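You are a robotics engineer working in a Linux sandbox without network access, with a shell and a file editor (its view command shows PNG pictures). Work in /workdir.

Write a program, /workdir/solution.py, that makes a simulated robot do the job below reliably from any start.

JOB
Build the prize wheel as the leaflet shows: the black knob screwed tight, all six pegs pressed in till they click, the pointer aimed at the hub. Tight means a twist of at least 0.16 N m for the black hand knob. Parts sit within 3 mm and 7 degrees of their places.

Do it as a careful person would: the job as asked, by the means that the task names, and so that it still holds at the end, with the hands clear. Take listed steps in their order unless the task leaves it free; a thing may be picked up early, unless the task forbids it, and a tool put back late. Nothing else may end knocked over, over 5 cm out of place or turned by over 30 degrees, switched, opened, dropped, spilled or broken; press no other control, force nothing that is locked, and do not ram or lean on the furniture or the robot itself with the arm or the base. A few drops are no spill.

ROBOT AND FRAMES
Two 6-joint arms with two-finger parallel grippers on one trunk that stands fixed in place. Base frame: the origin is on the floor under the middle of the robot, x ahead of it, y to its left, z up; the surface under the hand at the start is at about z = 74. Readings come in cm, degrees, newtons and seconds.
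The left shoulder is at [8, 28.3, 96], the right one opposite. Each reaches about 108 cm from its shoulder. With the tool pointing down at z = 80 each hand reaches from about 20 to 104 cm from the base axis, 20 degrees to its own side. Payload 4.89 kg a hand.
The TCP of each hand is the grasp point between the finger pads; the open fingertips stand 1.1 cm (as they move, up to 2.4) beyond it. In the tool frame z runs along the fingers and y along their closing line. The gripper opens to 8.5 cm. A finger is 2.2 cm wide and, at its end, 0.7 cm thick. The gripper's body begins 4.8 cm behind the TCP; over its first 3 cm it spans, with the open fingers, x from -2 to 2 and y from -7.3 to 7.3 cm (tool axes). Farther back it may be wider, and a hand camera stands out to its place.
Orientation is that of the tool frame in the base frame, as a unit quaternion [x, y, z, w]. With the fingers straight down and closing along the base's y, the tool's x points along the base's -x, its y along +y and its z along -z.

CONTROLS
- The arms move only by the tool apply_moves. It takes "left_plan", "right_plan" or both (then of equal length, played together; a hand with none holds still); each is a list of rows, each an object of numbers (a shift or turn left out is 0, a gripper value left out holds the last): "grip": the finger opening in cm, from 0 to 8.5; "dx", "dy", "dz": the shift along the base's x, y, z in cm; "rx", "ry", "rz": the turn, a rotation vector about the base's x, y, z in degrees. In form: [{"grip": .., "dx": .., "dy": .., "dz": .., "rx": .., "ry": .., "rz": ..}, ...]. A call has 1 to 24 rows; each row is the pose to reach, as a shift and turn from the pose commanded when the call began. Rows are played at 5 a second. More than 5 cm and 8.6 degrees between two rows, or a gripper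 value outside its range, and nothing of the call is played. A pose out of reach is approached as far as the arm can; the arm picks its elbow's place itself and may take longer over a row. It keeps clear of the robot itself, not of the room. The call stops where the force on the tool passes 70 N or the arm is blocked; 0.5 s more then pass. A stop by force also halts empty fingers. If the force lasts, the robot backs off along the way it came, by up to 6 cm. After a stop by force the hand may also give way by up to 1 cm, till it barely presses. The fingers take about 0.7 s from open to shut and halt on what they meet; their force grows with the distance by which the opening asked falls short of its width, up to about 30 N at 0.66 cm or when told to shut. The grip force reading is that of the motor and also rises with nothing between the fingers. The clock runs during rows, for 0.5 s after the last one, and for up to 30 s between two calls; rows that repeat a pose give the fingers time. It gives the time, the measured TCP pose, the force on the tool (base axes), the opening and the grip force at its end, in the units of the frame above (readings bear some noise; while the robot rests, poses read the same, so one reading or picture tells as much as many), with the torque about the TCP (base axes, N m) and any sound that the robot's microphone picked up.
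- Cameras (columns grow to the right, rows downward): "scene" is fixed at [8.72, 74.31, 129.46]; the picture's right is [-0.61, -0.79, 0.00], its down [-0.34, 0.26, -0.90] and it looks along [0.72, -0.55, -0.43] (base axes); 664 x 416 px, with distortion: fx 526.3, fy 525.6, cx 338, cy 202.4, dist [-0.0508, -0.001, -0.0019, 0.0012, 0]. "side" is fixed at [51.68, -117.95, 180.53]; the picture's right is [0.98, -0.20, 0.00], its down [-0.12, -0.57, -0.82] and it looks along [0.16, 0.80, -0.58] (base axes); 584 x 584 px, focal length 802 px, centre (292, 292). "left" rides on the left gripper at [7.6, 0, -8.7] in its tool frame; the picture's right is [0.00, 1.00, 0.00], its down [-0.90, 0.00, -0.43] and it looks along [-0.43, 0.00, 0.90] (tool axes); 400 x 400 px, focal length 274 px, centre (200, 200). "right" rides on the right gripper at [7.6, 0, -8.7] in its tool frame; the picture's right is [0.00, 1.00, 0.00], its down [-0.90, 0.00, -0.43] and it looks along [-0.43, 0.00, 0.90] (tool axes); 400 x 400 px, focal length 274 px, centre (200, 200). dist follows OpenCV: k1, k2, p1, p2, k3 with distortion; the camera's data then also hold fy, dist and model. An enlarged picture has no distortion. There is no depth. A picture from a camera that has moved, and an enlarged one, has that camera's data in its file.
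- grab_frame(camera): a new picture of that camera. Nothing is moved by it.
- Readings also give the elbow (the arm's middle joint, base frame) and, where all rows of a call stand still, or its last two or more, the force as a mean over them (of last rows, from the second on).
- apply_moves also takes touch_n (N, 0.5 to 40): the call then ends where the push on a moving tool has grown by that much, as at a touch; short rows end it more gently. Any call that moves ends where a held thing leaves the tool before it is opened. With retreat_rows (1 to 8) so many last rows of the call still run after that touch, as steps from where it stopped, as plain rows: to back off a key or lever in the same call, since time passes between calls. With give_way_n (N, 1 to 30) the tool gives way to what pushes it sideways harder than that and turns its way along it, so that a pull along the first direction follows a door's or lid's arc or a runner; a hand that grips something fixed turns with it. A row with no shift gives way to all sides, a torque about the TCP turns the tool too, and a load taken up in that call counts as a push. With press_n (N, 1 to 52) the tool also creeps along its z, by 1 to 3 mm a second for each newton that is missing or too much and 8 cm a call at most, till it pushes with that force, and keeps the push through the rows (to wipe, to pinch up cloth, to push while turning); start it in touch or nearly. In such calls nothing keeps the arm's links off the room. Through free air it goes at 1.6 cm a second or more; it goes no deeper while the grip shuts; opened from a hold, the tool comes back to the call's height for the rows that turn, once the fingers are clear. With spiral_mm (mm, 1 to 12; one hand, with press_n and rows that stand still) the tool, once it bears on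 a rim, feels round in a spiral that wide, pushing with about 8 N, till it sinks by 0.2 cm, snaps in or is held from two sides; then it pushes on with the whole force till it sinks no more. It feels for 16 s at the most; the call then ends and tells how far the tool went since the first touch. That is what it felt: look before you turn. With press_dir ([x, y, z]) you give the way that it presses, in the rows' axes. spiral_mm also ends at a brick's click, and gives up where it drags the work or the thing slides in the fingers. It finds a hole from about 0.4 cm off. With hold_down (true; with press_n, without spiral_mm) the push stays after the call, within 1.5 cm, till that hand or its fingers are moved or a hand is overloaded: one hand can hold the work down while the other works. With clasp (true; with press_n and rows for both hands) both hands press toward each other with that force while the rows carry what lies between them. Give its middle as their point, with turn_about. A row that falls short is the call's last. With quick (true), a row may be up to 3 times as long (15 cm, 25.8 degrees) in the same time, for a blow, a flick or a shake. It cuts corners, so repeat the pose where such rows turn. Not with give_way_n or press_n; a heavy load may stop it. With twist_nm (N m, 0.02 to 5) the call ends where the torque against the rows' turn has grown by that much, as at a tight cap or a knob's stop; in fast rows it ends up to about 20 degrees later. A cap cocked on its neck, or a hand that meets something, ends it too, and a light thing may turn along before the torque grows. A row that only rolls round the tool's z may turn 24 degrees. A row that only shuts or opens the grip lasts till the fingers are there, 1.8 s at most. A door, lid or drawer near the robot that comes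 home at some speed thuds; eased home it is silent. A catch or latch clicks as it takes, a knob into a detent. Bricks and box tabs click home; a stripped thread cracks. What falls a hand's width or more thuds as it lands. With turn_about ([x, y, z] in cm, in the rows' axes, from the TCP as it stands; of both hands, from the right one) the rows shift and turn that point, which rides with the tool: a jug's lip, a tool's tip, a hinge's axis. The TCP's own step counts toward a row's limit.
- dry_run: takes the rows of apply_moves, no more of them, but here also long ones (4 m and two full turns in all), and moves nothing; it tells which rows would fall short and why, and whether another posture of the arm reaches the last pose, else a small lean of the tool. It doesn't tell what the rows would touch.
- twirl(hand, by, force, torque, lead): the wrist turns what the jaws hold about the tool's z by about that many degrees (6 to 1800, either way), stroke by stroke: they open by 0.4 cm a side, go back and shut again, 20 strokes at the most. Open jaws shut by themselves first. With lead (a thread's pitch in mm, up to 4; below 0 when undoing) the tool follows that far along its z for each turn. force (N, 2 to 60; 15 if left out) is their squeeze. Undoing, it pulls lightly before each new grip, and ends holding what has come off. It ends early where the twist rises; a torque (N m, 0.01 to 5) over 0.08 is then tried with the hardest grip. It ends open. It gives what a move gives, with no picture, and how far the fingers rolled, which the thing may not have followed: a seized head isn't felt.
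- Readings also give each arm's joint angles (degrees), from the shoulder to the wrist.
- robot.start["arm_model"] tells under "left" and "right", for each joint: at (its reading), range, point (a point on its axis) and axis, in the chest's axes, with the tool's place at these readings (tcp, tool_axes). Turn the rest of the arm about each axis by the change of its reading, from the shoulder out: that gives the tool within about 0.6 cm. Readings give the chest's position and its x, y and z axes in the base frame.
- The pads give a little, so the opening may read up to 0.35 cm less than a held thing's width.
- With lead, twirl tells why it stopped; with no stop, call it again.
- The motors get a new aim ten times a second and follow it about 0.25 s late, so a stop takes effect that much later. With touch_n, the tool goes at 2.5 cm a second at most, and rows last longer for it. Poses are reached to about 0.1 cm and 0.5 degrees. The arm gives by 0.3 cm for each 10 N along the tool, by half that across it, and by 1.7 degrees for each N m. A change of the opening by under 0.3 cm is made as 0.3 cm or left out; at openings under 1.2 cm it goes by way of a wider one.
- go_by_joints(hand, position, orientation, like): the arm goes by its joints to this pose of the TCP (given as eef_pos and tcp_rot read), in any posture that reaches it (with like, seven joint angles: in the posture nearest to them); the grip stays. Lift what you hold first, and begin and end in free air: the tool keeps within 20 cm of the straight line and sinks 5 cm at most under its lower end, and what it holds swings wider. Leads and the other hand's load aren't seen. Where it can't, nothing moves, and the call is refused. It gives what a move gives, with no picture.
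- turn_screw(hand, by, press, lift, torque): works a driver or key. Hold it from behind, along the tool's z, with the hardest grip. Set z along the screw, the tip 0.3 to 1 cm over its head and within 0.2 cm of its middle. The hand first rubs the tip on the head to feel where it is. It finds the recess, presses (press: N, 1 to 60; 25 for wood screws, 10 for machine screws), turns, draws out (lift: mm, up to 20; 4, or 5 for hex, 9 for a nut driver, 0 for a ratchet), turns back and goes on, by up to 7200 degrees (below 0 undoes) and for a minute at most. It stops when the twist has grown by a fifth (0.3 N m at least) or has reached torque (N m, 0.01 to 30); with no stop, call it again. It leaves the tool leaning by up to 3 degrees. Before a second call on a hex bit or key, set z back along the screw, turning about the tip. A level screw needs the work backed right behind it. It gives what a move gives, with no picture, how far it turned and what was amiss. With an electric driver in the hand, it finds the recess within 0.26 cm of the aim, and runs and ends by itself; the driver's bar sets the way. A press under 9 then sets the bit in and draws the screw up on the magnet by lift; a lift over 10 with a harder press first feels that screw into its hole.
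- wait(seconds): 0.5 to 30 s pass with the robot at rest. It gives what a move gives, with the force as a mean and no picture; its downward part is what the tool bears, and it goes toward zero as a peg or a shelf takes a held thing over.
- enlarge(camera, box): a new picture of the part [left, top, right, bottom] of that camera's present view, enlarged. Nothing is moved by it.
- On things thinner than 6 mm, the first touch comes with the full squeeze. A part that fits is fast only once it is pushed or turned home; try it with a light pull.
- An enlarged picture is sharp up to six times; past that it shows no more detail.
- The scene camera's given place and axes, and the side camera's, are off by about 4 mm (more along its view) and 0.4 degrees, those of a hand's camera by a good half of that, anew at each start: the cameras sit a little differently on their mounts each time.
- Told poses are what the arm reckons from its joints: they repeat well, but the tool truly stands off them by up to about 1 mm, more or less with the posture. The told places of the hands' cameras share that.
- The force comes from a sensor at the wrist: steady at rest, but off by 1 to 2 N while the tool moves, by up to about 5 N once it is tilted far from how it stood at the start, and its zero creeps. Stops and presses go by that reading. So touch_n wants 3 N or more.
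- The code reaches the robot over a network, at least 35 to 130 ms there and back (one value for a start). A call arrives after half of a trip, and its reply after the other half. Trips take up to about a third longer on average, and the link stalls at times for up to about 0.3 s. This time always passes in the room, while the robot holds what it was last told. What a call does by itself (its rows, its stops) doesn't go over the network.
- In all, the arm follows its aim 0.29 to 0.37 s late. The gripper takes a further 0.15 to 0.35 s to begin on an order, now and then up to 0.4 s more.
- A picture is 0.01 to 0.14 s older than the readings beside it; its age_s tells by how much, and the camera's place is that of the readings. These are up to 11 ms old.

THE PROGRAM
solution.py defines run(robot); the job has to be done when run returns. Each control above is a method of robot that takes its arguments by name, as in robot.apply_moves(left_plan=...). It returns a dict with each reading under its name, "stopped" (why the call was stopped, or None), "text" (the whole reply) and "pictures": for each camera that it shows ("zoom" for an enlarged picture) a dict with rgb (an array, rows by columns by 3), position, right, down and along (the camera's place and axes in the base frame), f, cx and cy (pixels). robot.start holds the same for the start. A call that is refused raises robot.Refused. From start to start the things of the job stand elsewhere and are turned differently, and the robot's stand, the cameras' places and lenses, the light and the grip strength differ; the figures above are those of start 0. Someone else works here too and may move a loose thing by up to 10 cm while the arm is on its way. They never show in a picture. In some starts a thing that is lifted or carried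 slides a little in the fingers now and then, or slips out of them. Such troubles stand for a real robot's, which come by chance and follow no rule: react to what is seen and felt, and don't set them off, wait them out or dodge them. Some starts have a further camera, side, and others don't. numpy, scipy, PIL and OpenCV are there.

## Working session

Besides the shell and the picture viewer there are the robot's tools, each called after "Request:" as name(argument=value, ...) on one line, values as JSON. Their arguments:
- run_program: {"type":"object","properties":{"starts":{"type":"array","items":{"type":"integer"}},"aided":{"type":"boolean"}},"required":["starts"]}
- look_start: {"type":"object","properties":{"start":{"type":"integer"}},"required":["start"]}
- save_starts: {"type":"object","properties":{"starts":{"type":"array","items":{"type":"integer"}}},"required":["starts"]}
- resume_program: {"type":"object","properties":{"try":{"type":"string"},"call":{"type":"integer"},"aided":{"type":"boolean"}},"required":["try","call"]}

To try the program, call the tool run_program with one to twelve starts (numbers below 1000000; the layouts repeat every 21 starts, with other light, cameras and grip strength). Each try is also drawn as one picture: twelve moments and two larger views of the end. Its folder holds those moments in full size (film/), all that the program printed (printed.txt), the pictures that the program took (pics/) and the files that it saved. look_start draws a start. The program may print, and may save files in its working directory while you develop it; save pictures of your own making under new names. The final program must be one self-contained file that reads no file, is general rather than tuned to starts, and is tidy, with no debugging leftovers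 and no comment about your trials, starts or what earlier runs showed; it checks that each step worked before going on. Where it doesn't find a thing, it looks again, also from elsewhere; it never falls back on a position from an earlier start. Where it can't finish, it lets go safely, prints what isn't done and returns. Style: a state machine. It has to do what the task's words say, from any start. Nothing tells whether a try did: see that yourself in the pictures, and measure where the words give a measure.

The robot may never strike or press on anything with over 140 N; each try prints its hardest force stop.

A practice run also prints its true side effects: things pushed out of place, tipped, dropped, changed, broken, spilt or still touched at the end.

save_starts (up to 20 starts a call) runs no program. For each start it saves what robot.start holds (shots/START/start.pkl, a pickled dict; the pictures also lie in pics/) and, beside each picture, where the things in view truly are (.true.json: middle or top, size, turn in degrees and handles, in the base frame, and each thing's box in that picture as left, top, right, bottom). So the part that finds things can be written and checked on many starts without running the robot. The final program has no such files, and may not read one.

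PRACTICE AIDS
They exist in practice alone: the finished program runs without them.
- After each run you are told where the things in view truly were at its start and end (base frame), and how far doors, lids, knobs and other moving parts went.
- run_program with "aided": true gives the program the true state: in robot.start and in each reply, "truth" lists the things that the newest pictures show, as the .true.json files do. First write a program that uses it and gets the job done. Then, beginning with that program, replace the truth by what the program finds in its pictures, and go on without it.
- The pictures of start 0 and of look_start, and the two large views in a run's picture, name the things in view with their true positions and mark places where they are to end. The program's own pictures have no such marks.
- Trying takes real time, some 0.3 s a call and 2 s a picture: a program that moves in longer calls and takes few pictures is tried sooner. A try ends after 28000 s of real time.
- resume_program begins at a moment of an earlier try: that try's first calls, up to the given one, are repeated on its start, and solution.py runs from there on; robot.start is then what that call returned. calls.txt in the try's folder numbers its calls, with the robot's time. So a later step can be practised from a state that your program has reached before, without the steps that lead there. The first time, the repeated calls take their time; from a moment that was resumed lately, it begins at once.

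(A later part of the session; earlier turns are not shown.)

Request:
run_program(starts=[156,157,158,159,160,161,162,163,164,165,166,167])

```text
start 156: the program ran to its end; ended at 892 s after 449 calls; force stops 0; side effects: none; picture: runs/072_start156/film.png
truly, at the start (base frame, cm): walnut wheel base middle [88.2, 5.8, 77.6], turned -95.0 degrees; white bearing disc middle [70.6, 33.2, 74.4], turned 50.0 degrees; rainbow wheel middle [88.8, 34.8, 75.4], turned -151.0 degrees; thick brass washer middle [88.5, -21.5, 76.3], turned -90.0 degrees; square pointer post middle [88.5, -11.3, 77.3], turned -90.0 degrees; red pointer middle [88.1, -16.5, 76.6], turned 0.0 degrees; white wheel peg middle [71.2, -13.4, 76.2], turned -90.0 degrees; white wheel peg middle [75.8, -13.4, 76.2], turned -90.0 degrees; white wheel peg middle [71.2, -18.0, 76.2], turned -90.0 degrees; white wheel peg middle [75.8, -18.0, 76.2], turned -90.0 degrees; white wheel peg middle [71.2, -22.6, 76.2], turned -90.0 degrees; white wheel peg middle [75.8, -22.6, 76.2], turned -90.0 degrees; black hand knob middle [68.6, 1.2, 75.3], turned 158.0 degrees; gold ball finial middle [68.5, 57.0, 75.1], turned -90.0 degrees
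truly, at the end (base frame, cm): walnut wheel base middle [88.2, 5.9, 77.6], turned -96.0 degrees; white bearing disc middle [88.4, 7.8, 76.4], turned 30.0 degrees; rainbow wheel middle [88.4, 7.8, 78.2], turned -95.0 degrees; thick brass washer middle [88.4, 7.8, 79.8], turned -139.0 degrees; square pointer post middle [87.3, -3.3, 77.2], turned -5.0 degrees; red pointer middle [87.3, -3.0, 79.1], turned -95.0 degrees; white wheel peg middle [87.8, 0.4, 78.4], turned -81.0 degrees; white wheel peg middle [89.0, 15.2, 78.4], turned -64.0 degrees; white wheel peg middle [95.1, 11.0, 78.5], turned -65.0 degrees; white wheel peg middle [81.7, 4.6, 78.4], turned -80.0 degrees; white wheel peg middle [94.4, 3.6, 78.5], turned -65.0 degrees; white wheel peg middle [82.3, 12.0, 78.4], turned -64.0 degrees; black hand knob middle [88.4, 7.8, 81.5], turned 155.0 degrees; gold ball finial middle [68.5, 57.0, 75.1], turned -90.0 degrees; gold ball finial middle [68.5, 62.5, 75.1], turned -90.0 degrees; candy chalkboard middle [68.5, 71.3, 78.4], turned -90.0 degrees
feel: the peg does not go in
the prize wheel is built: the knob bore 0.25 N m, 6 pegs were heard to click

start 157: the program ran to its end; ended at 829 s after 406 calls; force stops 0; side effects: none; picture: runs/072_start157/film.png
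truly, at the start (base frame, cm): walnut wheel base middle [83.4, 14.1, 77.6], turned 14.0 degrees; white bearing disc middle [68.9, 42.3, 74.4], turned -13.0 degrees; rainbow wheel middle [84.0, 38.9, 75.4], turned 81.0 degrees; thick brass washer middle [88.5, -11.5, 76.3], turned -90.0 degrees; square pointer post middle [88.5, -1.3, 77.3], turned -90.0 degrees; red pointer middle [88.2, -6.2, 76.6], turned -2.0 degrees; white wheel peg middle [71.2, -3.4, 76.2], turned -90.0 degrees; white wheel peg middle [75.8, -3.4, 76.2], turned -90.0 degrees; white wheel peg middle [71.2, -8.0, 76.2], turned -90.0 degrees; white wheel peg middle [75.8, -8.0, 76.2], turned -90.0 degrees; white wheel peg middle [71.2, -12.6, 76.2], turned -90.0 degrees; white wheel peg middle [75.8, -12.6, 76.2], turned -90.0 degrees; black hand knob middle [63.7, 5.8, 75.3], turned -144.0 degrees
truly, at the end (base frame, cm): walnut wheel base middle [83.4, 14.1, 77.6], turned 14.0 degrees; white bearing disc middle [81.6, 13.6, 76.4], turned -45.0 degrees; rainbow wheel middle [81.6, 13.6, 78.2], turned 14.0 degrees; thick brass washer middle [81.6, 13.6, 79.8], turned -106.0 degrees; square pointer post middle [92.5, 16.3, 77.2], turned -77.0 degrees; red pointer middle [92.1, 16.2, 79.1], turned 14.0 degrees; white wheel peg middle [83.7, 20.7, 78.4], turned -77.0 degrees; white wheel peg middle [79.5, 6.5, 78.4], turned -79.0 degrees; white wheel peg middle [76.5, 18.9, 78.4], turned -64.0 degrees; white wheel peg middle [74.4, 11.8, 78.4], turned -77.0 degrees; white wheel peg middle [86.7, 8.3, 78.4], turned -79.0 degrees; white wheel peg middle [88.8, 15.4, 78.4], turned -79.0 degrees; black hand knob middle [81.6, 13.6, 81.5], turned -159.0 degrees; gold ball finial middle [68.5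, 67.0, 75.1], turned -90.0 degrees; gold ball finial middle [68.5, 72.5, 75.1], turned -90.0 degrees
pick: the knob is not where it was
the prize wheel is built: the knob bore 0.27 N m, 6 pegs were heard to click

start 158: the program ran to its end; ended at 851 s after 405 calls; force stops 0; side effects: none; picture: runs/072_start158/film.png
truly, at the start (base frame, cm): walnut wheel base middle [90.3, 20.7, 77.6], turned -95.0 degrees; white bearing disc middle [71.7, 25.0, 74.4], turned -13.0 degrees; rainbow wheel middle [91.0, 51.9, 75.4], turned -28.0 degrees; thick brass washer middle [93.5, -11.5, 76.3], turned -90.0 degrees; square pointer post middle [93.5, -1.3, 77.3], turned -90.0 degrees; red pointer middle [93.1, -6.9, 76.6], turned 4.0 degrees; white wheel peg middle [76.2, -3.4, 76.2], turned -90.0 degrees; white wheel peg middle [80.8, -3.4, 76.2], turned -90.0 degrees; white wheel peg middle [76.2, -8.0, 76.2], turned -90.0 degrees; white wheel peg middle [80.8, -8.0, 76.2], turned -90.0 degrees; white wheel peg middle [76.2, -12.6, 76.2], turned -90.0 degrees; white wheel peg middle [80.8, -12.6, 76.2], turned -90.0 degrees; black hand knob middle [69.0, 4.4, 75.3], turned -15.0 degrees
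truly, at the end (base frame, cm): walnut wheel base middle [90.4, 20.6, 77.6], turned -96.0 degrees; white bearing disc middle [90.6, 22.5, 76.4], turned -19.0 degrees; rainbow wheel middle [90.6, 22.5, 78.2], turned -97.0 degrees; thick brass washer middle [90.6, 22.5, 79.8], turned -112.0 degrees; square pointer post middle [89.4, 11.4, 77.2], turned 174.0 degrees; red pointer middle [89.5, 11.8, 79.1], turned -95.0 degrees; white wheel peg middle [91.5, 29.8, 78.4], turned -66.0 degrees; white wheel peg middle [97.4, 25.4, 78.4], turned -82.0 degrees; white wheel peg middle [83.8, 19.6, 78.4], turned -67.0 degrees; white wheel peg middle [84.6, 26.9, 78.4], turned -66.0 degrees; white wheel peg middle [89.7, 15.2, 78.4], turned -52.0 degrees; white wheel peg middle [96.5, 18.1, 78.4], turned -84.0 degrees; black hand knob middle [90.5, 22.5, 81.5], turned 31.0 degrees; gold ball finial middle [73.5, 67.0, 75.1], turned -90.0 degrees
the prize wheel is built: the knob bore 0.31 N m, 6 pegs were heard to click

start 159: the program ran to its end; ended at 779 s after 378 calls; force stops 0; side effects: none; picture: runs/072_start159/film.png
truly, at the start (base frame, cm): walnut wheel base middle [86.3, 19.0, 77.6], turned -83.0 degrees; white bearing disc middle [69.2, 18.9, 74.4], turned -126.0 degrees; rainbow wheel middle [85.6, 51.1, 75.4], turned -43.0 degrees; thick brass washer middle [88.5, -11.5, 76.3], turned -90.0 degrees; square pointer post middle [88.5, -1.3, 77.3], turned -90.0 degrees; red pointer middle [88.0, -6.9, 76.6], turned 1.0 degrees; white wheel peg middle [71.2, -3.4, 76.2], turned -90.0 degrees; white wheel peg middle [75.8, -3.4, 76.2], turned -90.0 degrees; white wheel peg middle [71.2, -8.0, 76.2], turned -90.0 degrees;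 white wheel peg middle [75.8, -8.0, 76.2], turned -90.0 degrees; white wheel peg middle [71.2, -12.6, 76.2], turned -90.0 degrees; white wheel peg middle [75.8, -12.6, 76.2], turned -90.0 degrees; black hand knob middle [70.9, 10.3, 75.3], turned -14.0 degrees
truly, at the end (base frame, cm): walnut wheel base middle [86.3, 19.0, 77.6], turned -83.0 degrees; white bearing disc middle [86.1, 20.9, 76.4], turned -119.0 degrees; rainbow wheel middle [86.1, 20.9, 78.2], turned -81.0 degrees; thick brass washer middle [86.1, 20.9, 79.8], turned -36.0 degrees; square pointer post middle [87.4, 9.8, 77.2], turned -174.0 degrees; red pointer middle [87.3, 10.2, 79.1], turned -84.0 degrees; white wheel peg middle [85.0, 28.2, 78.4], turned -36.0 degrees; white wheel peg middle [91.9, 25.5, 78.4], turned -52.0 degrees; white wheel peg middle [79.2, 23.5, 78.4], turned -69.0 degrees; white wheel peg middle [80.4, 16.2, 78.4], turned -69.0 degrees; white wheel peg middle [93.0, 18.2, 78.4], turned -67.0 degrees; white wheel peg middle [87.3, 13.6, 78.4], turned -67.0 degrees; black hand knob middle [86.1, 20.9, 81.5], turned -16.0 degrees; gold ball finial middle [68.5, 67.0, 75.1], turned -90.0 degrees; gold ball finial middle [68.5, 72.5, 75.1], turned -90.0 degrees
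the prize wheel is built: the knob bore 0.26 N m, 6 pegs were heard to click

start 160: the program ran to its end; ended at 944 s after 474 calls; force stops 0; side effects: none; picture: runs/072_start160/film.png
truly, at the start (base frame, cm): walnut wheel base middle [87.5, 19.0, 77.6], turned -93.0 degrees; white bearing disc middle [69.1, 22.5, 74.4], turned -53.0 degrees; rainbow wheel middle [87.8, 47.2, 75.4], turned -100.0 degrees; thick brass washer middle [93.5, -16.5, 76.3], turned -90.0 degrees; square pointer post middle [93.5, -6.3, 77.3], turned -90.0 degrees; red pointer middle [93.5, -11.7, 76.6], turned -2.0 degrees; white wheel peg middle [76.2, -8.4, 76.2], turned -90.0 degrees; white wheel peg middle [80.8, -8.4, 76.2], turned -90.0 degrees; white wheel peg middle [76.2, -13.0, 76.2], turned -90.0 degrees; white wheel peg middle [80.8, -13.0, 76.2], turned -90.0 degrees; white wheel peg middle [76.2, -17.6, 76.2], turned -90.0 degrees; white wheel peg middle [80.8, -17.6, 76.2], turned -90.0 degrees; black hand knob middle [79.8, -1.2, 75.3], turned 136.0 degrees; gold ball finial middle [73.5, 62.0, 75.1], turned -90.0 degrees; orange candy cup middle [82.5, 65.0, 75.7], turned -90.0 degrees; gold ball finial middle [73.5, 67.5, 75.1], turned -90.0 degrees
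truly, at the end (base frame, cm): walnut wheel base middle [87.5, 18.9, 77.6], turned -93.0 degrees; white bearing disc middle [87.6, 20.8, 76.4], turned -56.0 degrees; rainbow wheel middle [87.6, 20.8, 78.2], turned -93.0 degrees; thick brass washer middle [87.6, 20.8, 79.8], turned -123.0 degrees; square pointer post middle [87.0, 9.6, 77.2], turned -3.0 degrees; red pointer middle [87.0, 9.9, 79.1], turned -93.0 degrees; white wheel peg middle [94.2, 24.1, 78.4], turned -62.0 degrees; white wheel peg middle [88.0, 28.2, 78.4], turned -63.0 degrees; white wheel peg middle [93.8, 16.7, 78.4], turned -49.0 degrees; white wheel peg middle [81.4, 24.8, 78.4], turned -63.0 degrees; white wheel peg middle [87.2, 13.4, 78.4], turned -64.0 degrees; white wheel peg middle [81.0, 17.4, 78.4], turned -48.0 degrees; black hand knob middle [87.6, 20.8, 81.5], turned 155.0 degrees; gold ball finial middle [73.5, 62.0, 75.1], turned -90.0 degrees; gold ball finial middle [73.5, 67.5, 75.1], turned -90.0 degrees
pick: the wheel is not where it was
feel: the peg does not go in
the prize wheel is built: the knob bore 0.26 N m, 6 pegs were heard to click

start 161: the program ran to its end; ended at 898 s after 406 calls; force stops 0; side effects: none; picture: runs/072_start161/film.png
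truly, at the start (base frame, cm): walnut wheel base middle [85.9, 5.5, 77.6], turned 6.0 degrees; white bearing disc middle [84.3, 22.5, 74.4], turned -14.0 degrees; rainbow wheel middle [87.4, 40.6, 75.4], turned 83.0 degrees; thick brass washer middle [89.1, -22.6, 76.3], turned -36.0 degrees; square pointer post middle [88.5, -11.3, 77.3], turned -90.0 degrees; red pointer middle [88.8, -16.8, 76.6], turned 5.0 degrees; white wheel peg middle [71.2, -13.4, 76.2], turned -90.0 degrees; white wheel peg middle [75.8, -13.4, 76.2], turned -90.0 degrees; white wheel peg middle [71.2, -18.0, 76.2], turned -90.0 degrees; white wheel peg middle [75.8, -18.0, 76.2], turned -90.0 degrees; white wheel peg middle [71.2, -22.6, 76.2], turned -90.0 degrees; white wheel peg middle [75.8, -22.6, 76.2], turned -90.0 degrees; black hand knob middle [65.1, 11.1, 75.3], turned 40.0 degrees
truly, at the end (base frame, cm): walnut wheel base middle [85.9, 5.4, 77.6], turned 4.0 degrees; white bearing disc middle [84.0, 5.3, 76.4], turned -25.0 degrees; rainbow wheel middle [84.0, 5.3, 78.2], turned 5.0 degrees; thick brass washer middle [84.0, 5.3, 79.8], turned -46.0 degrees; square pointer post middle [95.1, 6.1, 77.2], turned -86.0 degrees; red pointer middle [94.8, 6.1, 79.1], turned 4.0 degrees; white wheel peg middle [87.1, 12.0, 78.4], turned -69.0 degrees; white wheel peg middle [91.4, 5.9, 78.4], turned -70.0 degrees; white wheel peg middle [88.2, -0.8, 78.4], turned -57.0 degrees; white wheel peg middle [79.7, 11.3, 78.4], turned -70.0 degrees; white wheel peg middle [80.9, -1.4, 78.4], turned -71.0 degrees; white wheel peg middle [76.6, 4.6, 78.4], turned -69.0 degrees; black hand knob middle [84.0, 5.3, 81.5], turned 69.0 degrees; gold ball finial middle [68.5, 57.0, 75.1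], turned -90.0 degrees; gold ball finial middle [68.5, 62.5, 75.1], turned -90.0 degrees; candy chalkboard middle [68.5, 71.3, 78.4], turned -90.0 degrees
the prize wheel is built: the knob bore 0.25 N m, 6 pegs were heard to click

start 162: the program ran to its end; ended at 849 s after 398 calls; force stops 0; side effects: none; picture: runs/072_start162/film.png
truly, at the start (base frame, cm): walnut wheel base middle [81.4, 5.9, 77.6], turned -94.0 degrees; white bearing disc middle [65.0, 37.0, 74.4], turned -177.0 degrees; rainbow wheel middle [81.2, 31.9, 75.4], turned 98.0 degrees; thick brass washer middle [88.5, -21.5, 76.3], turned -90.0 degrees; square pointer post middle [88.5, -11.3, 77.3], turned -90.0 degrees; red pointer middle [88.7, -16.4, 76.6], turned 4.0 degrees; white wheel peg middle [71.2, -13.4, 76.2], turned -90.0 degrees; white wheel peg middle [75.8, -13.4, 76.2], turned -90.0 degrees; white wheel peg middle [71.2, -18.0, 76.2], turned -90.0 degrees; white wheel peg middle [75.8, -18.0, 76.2], turned -90.0 degrees; white wheel peg middle [71.2, -22.6, 76.2], turned -90.0 degrees; white wheel peg middle [75.8, -22.6, 76.2], turned -90.0 degrees; black hand knob middle [65.7, 9.2, 75.3], turned -167.0 degrees
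truly, at the end (base frame, cm): walnut wheel base middle [81.4, 5.8, 77.6], turned -97.0 degrees; white bearing disc middle [81.6, 7.7, 76.4], turned 146.0 degrees; rainbow wheel middle [81.6, 7.7, 78.2], turned -98.0 degrees; thick brass washer middle [81.6, 7.7, 79.8], turned -143.0 degrees; square pointer post middle [80.3, -3.4, 77.2], turned -6.0 degrees; red pointer middle [80.3, -3.1, 79.1], turned -96.0 degrees; white wheel peg middle [87.4, 3.2, 78.4], turned -84.0 degrees; white wheel peg middle [88.5, 10.5, 78.4], turned -68.0 degrees; white wheel peg middle [82.6, 15.1, 78.4], turned -66.0 degrees; white wheel peg middle [80.6, 0.4, 78.4], turned -84.0 degrees; white wheel peg middle [75.8, 12.3, 78.4], turned -67.0 degrees; white wheel peg middle [74.8, 5.0, 78.4], turned -68.0 degrees; black hand knob middle [81.6, 7.7, 81.5], turned -151.0 degrees
the prize wheel is built: the knob bore 0.26 N m, 6 pegs were heard to click

start 163: the program ran to its end; ended at 867 s after 419 calls; force stops 0; side effects: none; picture: runs/072_start163/film.png
truly, at the start (base frame, cm): walnut wheel base middle [88.8, 17.6, 77.6], turned -94.0 degrees; white bearing disc middle [67.1, 29.2, 74.4], turned -144.0 degrees; rainbow wheel middle [88.9, 45.4, 75.4], turned 171.0 degrees; thick brass washer middle [87.9, -11.2, 76.3], turned 6.0 degrees; square pointer post middle [88.5, -1.3, 77.3], turned -90.0 degrees; red pointer middle [88.1, -6.5, 76.6], turned 0.0 degrees; white wheel peg middle [71.2, -3.4, 76.2], turned -90.0 degrees; white wheel peg middle [75.8, -3.4, 76.2], turned -90.0 degrees; white wheel peg middle [71.2, -8.0, 76.2], turned -90.0 degrees; white wheel peg middle [75.8, -8.0, 76.2], turned -90.0 degrees; white wheel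 peg middle [71.2, -12.6, 76.2], turned -90.0 degrees; white wheel peg middle [75.8, -12.6, 76.2], turned -90.0 degrees; black hand knob middle [73.8, 20.9, 75.3], turned 32.0 degrees
truly, at the end (base frame, cm): walnut wheel base middle [88.7, 17.6, 77.6], turned -95.0 degrees; white bearing disc middle [88.9, 19.5, 76.4], turned -148.0 degrees; rainbow wheel middle [88.9, 19.5, 78.2], turned -96.0 degrees; thick brass washer middle [88.9, 19.5, 79.8], turned 69.0 degrees; square pointer post middle [88.0, 8.3, 77.2], turned 176.0 degrees; red pointer middle [88.0, 8.7, 79.1], turned -95.0 degrees; white wheel peg middle [94.9, 15.1, 78.4], turned -67.0 degrees; white wheel peg middle [89.7, 26.8, 78.4], turned -68.0 degrees; white wheel peg middle [82.2, 16.5, 78.4], turned -39.0 degrees; white wheel peg middle [82.9, 23.8, 78.4], turned -67.0 degrees; white wheel peg middle [95.7, 22.4, 78.4], turned -52.0 degrees; white wheel peg middle [88.1, 12.1, 78.4], turned -53.0 degrees; black hand knob middle [88.9, 19.5, 81.5], turned 35.0 degrees; gold ball finial middle [68.5, 67.0, 75.1], turned -90.0 degrees; gold ball finial middle [68.5, 72.5, 75.1], turned -90.0 degrees
the prize wheel is built: the knob bore 0.26 N m, 6 pegs were heard to click

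start 164: the program ran to its end; ended at 1130 s after 538 calls; force stops 0; side effects: none; picture: runs/072_start164/film.png
truly, at the start (base frame, cm): walnut wheel base middle [90.2, 10.2, 77.6], turned -73.0 degrees; white bearing disc middle [71.2, 22.1, 74.4], turned -177.0 degrees; rainbow wheel middle [88.5, 38.4, 75.4], turned -23.0 degrees; thick brass washer middle [93.5, -21.5, 76.3], turned -90.0 degrees; square pointer post middle [93.5, -11.3, 77.3], turned -90.0 degrees; red pointer middle [93.1, -16.5, 76.6], turned 0.0 degrees; white wheel peg middle [76.2, -13.4, 76.2], turned -90.0 degrees; white wheel peg middle [80.8, -13.4, 76.2], turned -90.0 degrees; white wheel peg middle [76.2, -18.0, 76.2], turned -90.0 degrees; white wheel peg middle [80.8, -18.0, 76.2], turned -90.0 degrees; white wheel peg middle [76.2, -22.6, 76.2], turned -90.0 degrees; white wheel peg middle [80.8, -22.6, 76.2], turned -90.0 degrees; black hand knob middle [69.2, -6.0, 75.3], turned 26.0 degrees
truly, at the end (base frame, cm): walnut wheel base middle [90.2, 10.2, 77.6], turned -73.0 degrees; white bearing disc middle [89.7, 12.0, 76.4], turned 170.0 degrees; rainbow wheel middle [89.7, 12.0, 78.2], turned -73.0 degrees; thick brass washer middle [89.7, 12.1, 79.8], turned -133.0 degrees; square pointer post middle [92.9, 1.3, 77.2], turned -163.0 degrees; red pointer middle [92.8, 1.6, 79.1], turned -73.0 degrees; white wheel peg middle [96.9, 10.4, 78.4], turned -76.0 degrees; white wheel peg middle [91.9, 5.0, 78.4], turned -89.0 degrees; white wheel peg middle [82.5, 13.7, 78.4], turned -134.0 degrees; white wheel peg middle [87.5, 19.1, 78.4], turned -59.0 degrees; white wheel peg middle [84.7, 6.6, 78.4], turned -91.0 degrees; white wheel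 peg middle [94.7, 17.5, 78.4], turned -30.0 degrees; black hand knob middle [89.6, 12.0, 81.5], turned -7.0 degrees; gold ball finial middle [73.5, 57.0, 75.1], turned -90.0 degrees; gold ball finial middle [73.5, 62.5, 75.1], turned -90.0 degrees; candy chalkboard middle [73.5, 71.3, 78.4], turned -90.0 degrees
aim: the peg slipped out of the fingers
the prize wheel is built: the knob bore 0.26 N m, 6 pegs were heard to click

start 165: the program ran to its end; ended at 780 s after 382 calls; force stops 0; side effects: none; picture: runs/072_start165/film.png
truly, at the start (base frame, cm): walnut wheel base middle [86.0, 13.9, 77.6], turned -5.0 degrees; white bearing disc middle [70.1, 30.7, 74.4], turned -58.0 degrees; rainbow wheel middle [87.8, 41.1, 75.4], turned -113.0 degrees; thick brass washer middle [88.5, -11.5, 76.3], turned -90.0 degrees; square pointer post middle [88.5, -1.3, 77.3], turned -90.0 degrees; red pointer middle [88.1, -6.5, 76.6], turned 0.0 degrees; white wheel peg middle [71.2, -3.4, 76.2], turned -90.0 degrees; white wheel peg middle [75.8, -3.4, 76.2], turned -90.0 degrees; white wheel peg middle [71.2, -8.0, 76.2], turned -90.0 degrees; white wheel peg middle [75.8, -8.0, 76.2], turned -90.0 degrees; white wheel peg middle [71.2, -12.6, 76.2], turned -90.0 degrees; white wheel peg middle [75.8, -12.6, 76.2], turned -90.0 degrees; black hand knob middle [65.6, 7.1, 75.3], turned -10.0 degrees
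truly, at the end (base frame, cm): walnut wheel base middle [86.0, 13.8, 77.6], turned -6.0 degrees; white bearing disc middle [84.1, 14.0, 76.4], turned -63.0 degrees; rainbow wheel middle [84.1, 14.0, 78.2], turned -6.0 degrees; thick brass washer middle [84.1, 14.0, 79.8], turned -111.0 degrees; square pointer post middle [95.2, 12.9, 77.2], turned -96.0 degrees; red pointer middle [94.9, 13.0, 79.1], turned -6.0 degrees; white wheel peg middle [79.8, 8.0, 78.5], turned -67.0 degrees; white wheel peg middle [88.5, 20.0, 78.4], turned -66.0 degrees; white wheel peg middle [87.2, 7.2, 78.4], turned -67.0 degrees; white wheel peg middle [81.1, 20.7, 78.4], turned -50.0 degrees; white wheel peg middle [91.5, 13.2, 78.4], turned -51.0 degrees; white wheel peg middle [76.8, 14.7, 78.4], turned -68.0 degrees; black hand knob middle [84.1, 14.0, 81.5], turned 1.0 degrees; gold ball finial middle [68.5, 67.0, 75.1], turned -90.0 degrees; gold ball finial middle [68.5, 72.5, 75.1], turned -90.0 degrees
the prize wheel is built: the knob bore 0.26 N m, 6 pegs were heard to click

start 166: the program ran to its end; ended at 995 s after 491 calls; force stops 0; side effects: none; picture: runs/072_start166/film.png
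truly, at the start (base frame, cm): walnut wheel base middle [83.6, 8.2, 77.6], turned -92.0 degrees; white bearing disc middle [66.3, 15.8, 74.4], turned -151.0 degrees; rainbow wheel middle [79.4, 40.1, 75.4], turned 140.0 degrees; thick brass washer middle [83.5, -21.5, 76.3], turned -90.0 degrees; square pointer post middle [83.5, -11.3, 77.3], turned -90.0 degrees; red pointer middle [83.9, -16.4, 76.6], turned 4.0 degrees; white wheel peg middle [66.2, -13.4, 76.2], turned -90.0 degrees; white wheel peg middle [70.8, -13.4, 76.2], turned -90.0 degrees; white wheel peg middle [66.2, -18.0, 76.2], turned -90.0 degrees; white wheel peg middle [70.8, -18.0, 76.2], turned -90.0 degrees; white wheel peg middle [66.2, -22.6, 76.2], turned -90.0 degrees; white wheel peg middle [70.8, -22.6, 76.2], turned -90.0 degrees; black hand knob middle [66.1, 5.1, 75.3], turned -16.0 degrees
truly, at the end (base frame, cm): walnut wheel base middle [83.6, 8.2, 77.6], turned -93.0 degrees; white bearing disc middle [83.7, 10.1, 76.4], turned -153.0 degrees; rainbow wheel middle [83.7, 10.1, 78.2], turned -92.0 degrees; thick brass washer middle [83.7, 10.1, 79.8], turned -121.0 degrees; square pointer post middle [83.2, -1.1, 77.2], turned -3.0 degrees; red pointer middle [83.3, -0.8, 79.1], turned -93.0 degrees; white wheel peg middle [83.5, 2.7, 78.5], turned -62.0 degrees; white wheel peg middle [90.0, 6.2, 78.5], turned -77.0 degrees; white wheel peg middle [83.9, 17.5, 78.4], turned -60.0 degrees; white wheel peg middle [90.2, 13.6, 78.5], turned -75.0 degrees; white wheel peg middle [77.4, 13.9, 78.4], turned -122.0 degrees; white wheel peg middle [77.2, 6.6, 78.4], turned -62.0 degrees; black hand knob middle [83.7, 10.1, 81.5], turned -16.0 degrees; gold ball finial middle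 [63.5, 57.0, 75.1], turned -90.0 degrees; gold ball finial middle [63.5, 62.5, 75.1], turned -90.0 degrees; candy chalkboard middle [63.5, 71.3, 78.4], turned -90.0 degrees
aim: the peg slipped out of the fingers
the prize wheel is built: the knob bore 0.28 N m, 6 pegs were heard to click

start 167: the program ran to its end; ended at 832 s after 396 calls; force stops 0; side effects: none; picture: runs/072_start167/film.png
truly, at the start (base frame, cm): walnut wheel base middle [84.3, 5.2, 77.6], turned -92.0 degrees; white bearing disc middle [66.3, 11.5, 74.4], turned 89.0 degrees; rainbow wheel middle [80.1, 31.4, 75.4], turned -162.0 degrees; thick brass washer middle [88.5, -21.5, 76.3], turned -90.0 degrees; square pointer post middle [88.5, -11.3, 77.3], turned -90.0 degrees; red pointer middle [88.7, -16.9, 76.6], turned 2.0 degrees; white wheel peg middle [71.2, -13.4, 76.2], turned -90.0 degrees; white wheel peg middle [75.8, -13.4, 76.2], turned -90.0 degrees; white wheel peg middle [71.2, -18.0, 76.2], turned -90.0 degrees; white wheel peg middle [75.8, -18.0, 76.2], turned -90.0 degrees; white wheel peg middle [71.2, -22.6, 76.2], turned -90.0 degrees; white wheel peg middle [75.8, -22.6, 76.2], turned -90.0 degrees; black hand knob middle [66.6, -5.5, 75.3], turned -110.0 degrees
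truly, at the end (base frame, cm): walnut wheel base middle [84.2, 5.1, 77.6], turned -92.0 degrees; white bearing disc middle [84.3, 7.0, 76.4], turned 86.0 degrees; rainbow wheel middle [84.3, 7.0, 78.2], turned -94.0 degrees; thick brass washer middle [84.3, 7.0, 79.8], turned -109.0 degrees; square pointer post middle [84.0, -4.2, 77.2], turned -1.0 degrees; red pointer middle [84.0, -3.8, 79.1], turned -91.0 degrees; white wheel peg middle [90.5, 2.9, 78.4], turned -81.0 degrees; white wheel peg middle [91.0, 10.2, 78.4], turned -65.0 degrees; white wheel peg middle [83.8, -0.4, 78.4], turned -80.0 degrees; white wheel peg middle [77.7, 3.7, 78.4], turned -79.0 degrees; white wheel peg middle [84.8, 14.4, 78.4], turned -64.0 degrees; white wheel peg middle [78.2, 11.1, 78.4], turned -78.0 degrees; black hand knob middle [84.3, 7.0, 81.5], turned -144.0 degrees; gold ball finial middle [68.5, 57.0, 75.1], turned -90.0 degrees; gold ball finial middle [68.5, 62.5, 75.1], turned -90.0 degrees; candy chalkboard middle [68.5, 71.3, 78.4], turned -90.0 degrees
the prize wheel is built: the knob bore 0.25 N m, 6 pegs were heard to click
```

```bash
cd /workdir; cp solution.py dev/final_072.py; rm -rf dev/src_v072; cp -r src dev/src_v072; ls runs/072_start156 | head; sed -n 1,5p runs/072_start156/calls.txt | cut -c1-400; cat /tmp/pg4.py; cat dev/footer.py; cat /tmp/m.py
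```

```text
calls.txt
film
film.png
pics
printed.txt
solution.py
1 2.9 s apply_moves
2 5.0 s apply_moves
3 5.0 s grab_frame
4 5.1 s grab_frame
5 8.8 s apply_moves
import re,glob,sys
for f in sorted(glob.glob('runs/%s_*/log.txt'%sys.argv[1])):
    s=open(f).read()
    for m in re.finditer(r'(?:BIAS ([\d.]+ at -?\d+)\n)?(?:[^\n]*HOLD[^\n]*\n)?== insert peg.*?(?=\n== (?:check|recover|leave))',s,re.S):
        b=m.group(0); seq=[]
        for l in b.split('\n'):
            if l.startswith('== press'): seq.append('PRESS')
            g=re.search(r'gap (-?[\d.]+)',l)
            if g: seq.append(g.group(1).replace('0.','.'))
            p=re.search(r"'press_n': (\d+)",l)
            if p: seq.append('P'+p.group(1)+('!' if 'snap' in l else ''))
        n=re.search(r'#(\d+)',b).group(1)
        print(f.split('/')[1][9:],'#'+n,m.group(1) or '',':',' '.join(seq))


# ======================= development logging =======================
import time as _time, traceback as _tb, pickle as _pk, sys as _sys
np.set_printoptions(precision=2, suppress=True, linewidth=220)
_S = {'n': 0, 'truth': {}, 'pic': 0}
import builtins as _bi
_log = open('log.txt', 'w')
def print(*a, **k):
    _bi.print(*a, file=_log, flush=True)
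    if a and isinstance(a[0], str) and a[0][:1].isalpha(): _bi.print('#%d' % _S['n'], *a)
def _p(pose): return '[%.2f %.2f %.2f y%.1f t%.1f]' % (*pose[:3, 3], yaw_of(pose), tilt_of(pose))
def _t(pose): return '[%.2f %.2f %.2f y%.1f l%.1f]' % (*pose[:3, 3], yaw_of(pose), lean_of(pose))
_call = Arm.play
def call(self, rows, **a):
    try: return _call(self, rows, **a)
    finally: _logcall(self, a)
def _logcall(self, a):
    _S['n'] += 1; R = self.reading; r = R['stopped']
    extra = [l for l in R['text'].split('\n') if l.strip() and not l.startswith(('left_', 'right_', 'chest', 'time_s', 'left joints', 'right joints', 'stopped in', 'truth'))]
    o = {k: v for k, v in a.items() if not k.endswith('_plan') and k != 'press_dir'}
    print('   #%d t%.0f %s %s %s F%s T%s o%.2f %s %s' % (_S['n'], R['time_s'], self.name[0], o or '', _t(self.pose), self.force, R[self.name + '_torque'], self.opening, ('STOP ' + r[:330].replace('the force on the tool changed by as much as was asked; the commanded pose now lies on the row\'s line, as far along as the tool got', 'touch')) if r else '', extra or ''))
Arm.play = call
_View = View.__init__
def vinit(self, picture, *a):
    _View(self, picture, *a); self.rgb = picture['rgb']; _S['n'] += 1; self.n = _S['n']
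    self.raw = ({k: picture[k] for k in ('rgb', 'f', 'cx', 'cy')}, *a)
View.__init__ = vinit
_look = Arm.look
def look(self, *a):
    v = _look(self, *a)
    _pk.dump((v.raw, self.opening, self.load and self.load.name, self.hold), open('v%04d.pkl' % v.n, 'wb'))
    return v
Arm.look = look
_fit = fit
def fit(marks, views, place, spread, reach=12, values=None):
    v, q = _fit(marks, views, place, spread, reach, values)
    if _S.get('quiet'): return v, q
    for view in views:
        im = cv2.resize(np.uint8(255 * (view.rgb / 255.) ** .75), None, fx=1.5, fy=1.5, interpolation=cv2.INTER_CUBIC)
        for pieces, colour in marks:
            t = trace(view, pieces, None, place(v, view), 3); px = view.pixels(apply(place(v, view), t.points)); g = t.gaps(place(v, view))
            for p, w, gg in zip(px, t.weights, g): cv2.circle(im, tuple(np.int32(p * 1.5)), 1, (0, 255, 0) if w > .5 and abs(gg) < 2 else (255, 0, 0), -1)
        _S['pic'] += 1; cv2.imwrite('f%04d_%03d_%s_%02d.jpg' % (view.n, _S['pic'], marks[0][1].__name__, q * 99), im[..., ::-1])
    print('      fit v%d %s q%.2f' % (views[0].n, marks[0][1].__name__, q), v)
    return v, q
_refine = refine
def refine(*a, **k):
    p, q = _refine(*a, **k); _S.get('quiet') or print('        ->', _p(p)); return p, q
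def _wrap(name):
    f = getattr(Job, name)
    def g(self):
        print('== %s %s  cpu %.0f' % (name, self.step.kind.name if self.step else '', _time.process_time()))
        r = f(self)
        if name == 'survey': print('   base', _p(self.bench.base)); [print('   ', s.kind.name, _p(s.pose), '%.2f' % s.score) for s in self.bench.loose]
        if name == 'find': print('   chose', _p(self.part.pose), '%.2f' % self.part.score, 'of', ['%.0f,%.0f,%.1f:%.2f' % (*s.pose[:3, 3], s.score) for s in self.bench.sightings(self.step.kind)])
        if name == 'plan' and self.grasp: print('   grasp', self.grasp.arm.name, _t(self.grasp.tool), '%.1f' % self.grasp.cost, self.grasp.snug, self.rest is not None and _p(self.rest))
        if name == 'calibrate': print('   tables', [a.table for a in self.arms])
        return r
    setattr(Job, name, g)
for _s in State:
    if hasattr(Job, _s.name.lower()): _wrap(_s.name.lower())
_gap = Job.gap
def gap(self):
    g = _gap(self)
    if _S.get('gap') != _S['n']: print('      gap %.2f' % g)
    _S['gap'] = _S['n']; return g
Job.gap = gap
_aim = Job.aim
def aim(self):
    arm = self.arm; kind = arm.load
    try:
        return _aim(self)
    finally:
        tr = arm.robot.last.get('truth')
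        if tr and arm.load:
            tr = tr['things'] if isinstance(tr, dict) else tr
            mid = apply(arm.pose @ arm.hold, (-.36 if kind is POINTER else 0, 0, (kind.top + kind.bottom) / 2)) + (0, 0, 74)
            t = min((t for t in tr if 'centre' in t), key=lambda t: norm(np.array(t['centre']) - mid) + 50 * (kind.name not in t['name']))
            d = arm.pose[:3, :3].T @ (np.array(t['centre']) - mid)
            print('      HOLD v%d %s true offset' % (_S['n'], kind.name), d, 'yaw', t.get('yaw'), 'tilt', t.get('tilt'), 'SLID' if norm(d) > .2 else '')
Job.aim = aim
_measure = measure
def measure(kind, views, guesses):
    _S['quiet'] = True
    p, q = _measure(kind, views, guesses); _S['quiet'] = False
    print('      measure v%d %s %d guesses -> %s q%.2f' % (views[0].n, kind.name, len(guesses), _p(p), q)); return p, q
class _Robot:
    def __init__(self, robot): self.r, self.start, self.Refused, self.last = robot, robot.start, robot.Refused, robot.start
    def __getattr__(self, name):
        def f(**k):
            self.last = getattr(self.r, name)(**k); return self.last
        return f
def run(robot):
    robot = _Robot(robot)
    try:
        Job(robot).run()
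    except Exception:
        print(' ' + _tb.format_exc()); print('CRASH', _tb.format_exc().strip().split('\n')[-1])
import glob,os
from PIL import Image, ImageDraw
starts=list(range(120,132))
W=400
im=Image.new('RGB',(W*4,W*3))
for i,s in enumerate(starts):
    fs=sorted(glob.glob(f'runs/048_start{s}/pics/*_left.png')+glob.glob(f'runs/048_start{s}/pics/*_right.png'),key=lambda p:int(os.path.basename(p).split('_')[0]))
    p=Image.open(fs[-1]).convert('RGB').resize((W,W))
    ImageDraw.Draw(p).text((5,5),f'{s} {os.path.basename(fs[-1])}',fill=(255,0,255))
    im.paste(p,((i%4)*W,(i//4)*W))
im.save('dev/a.png')
```

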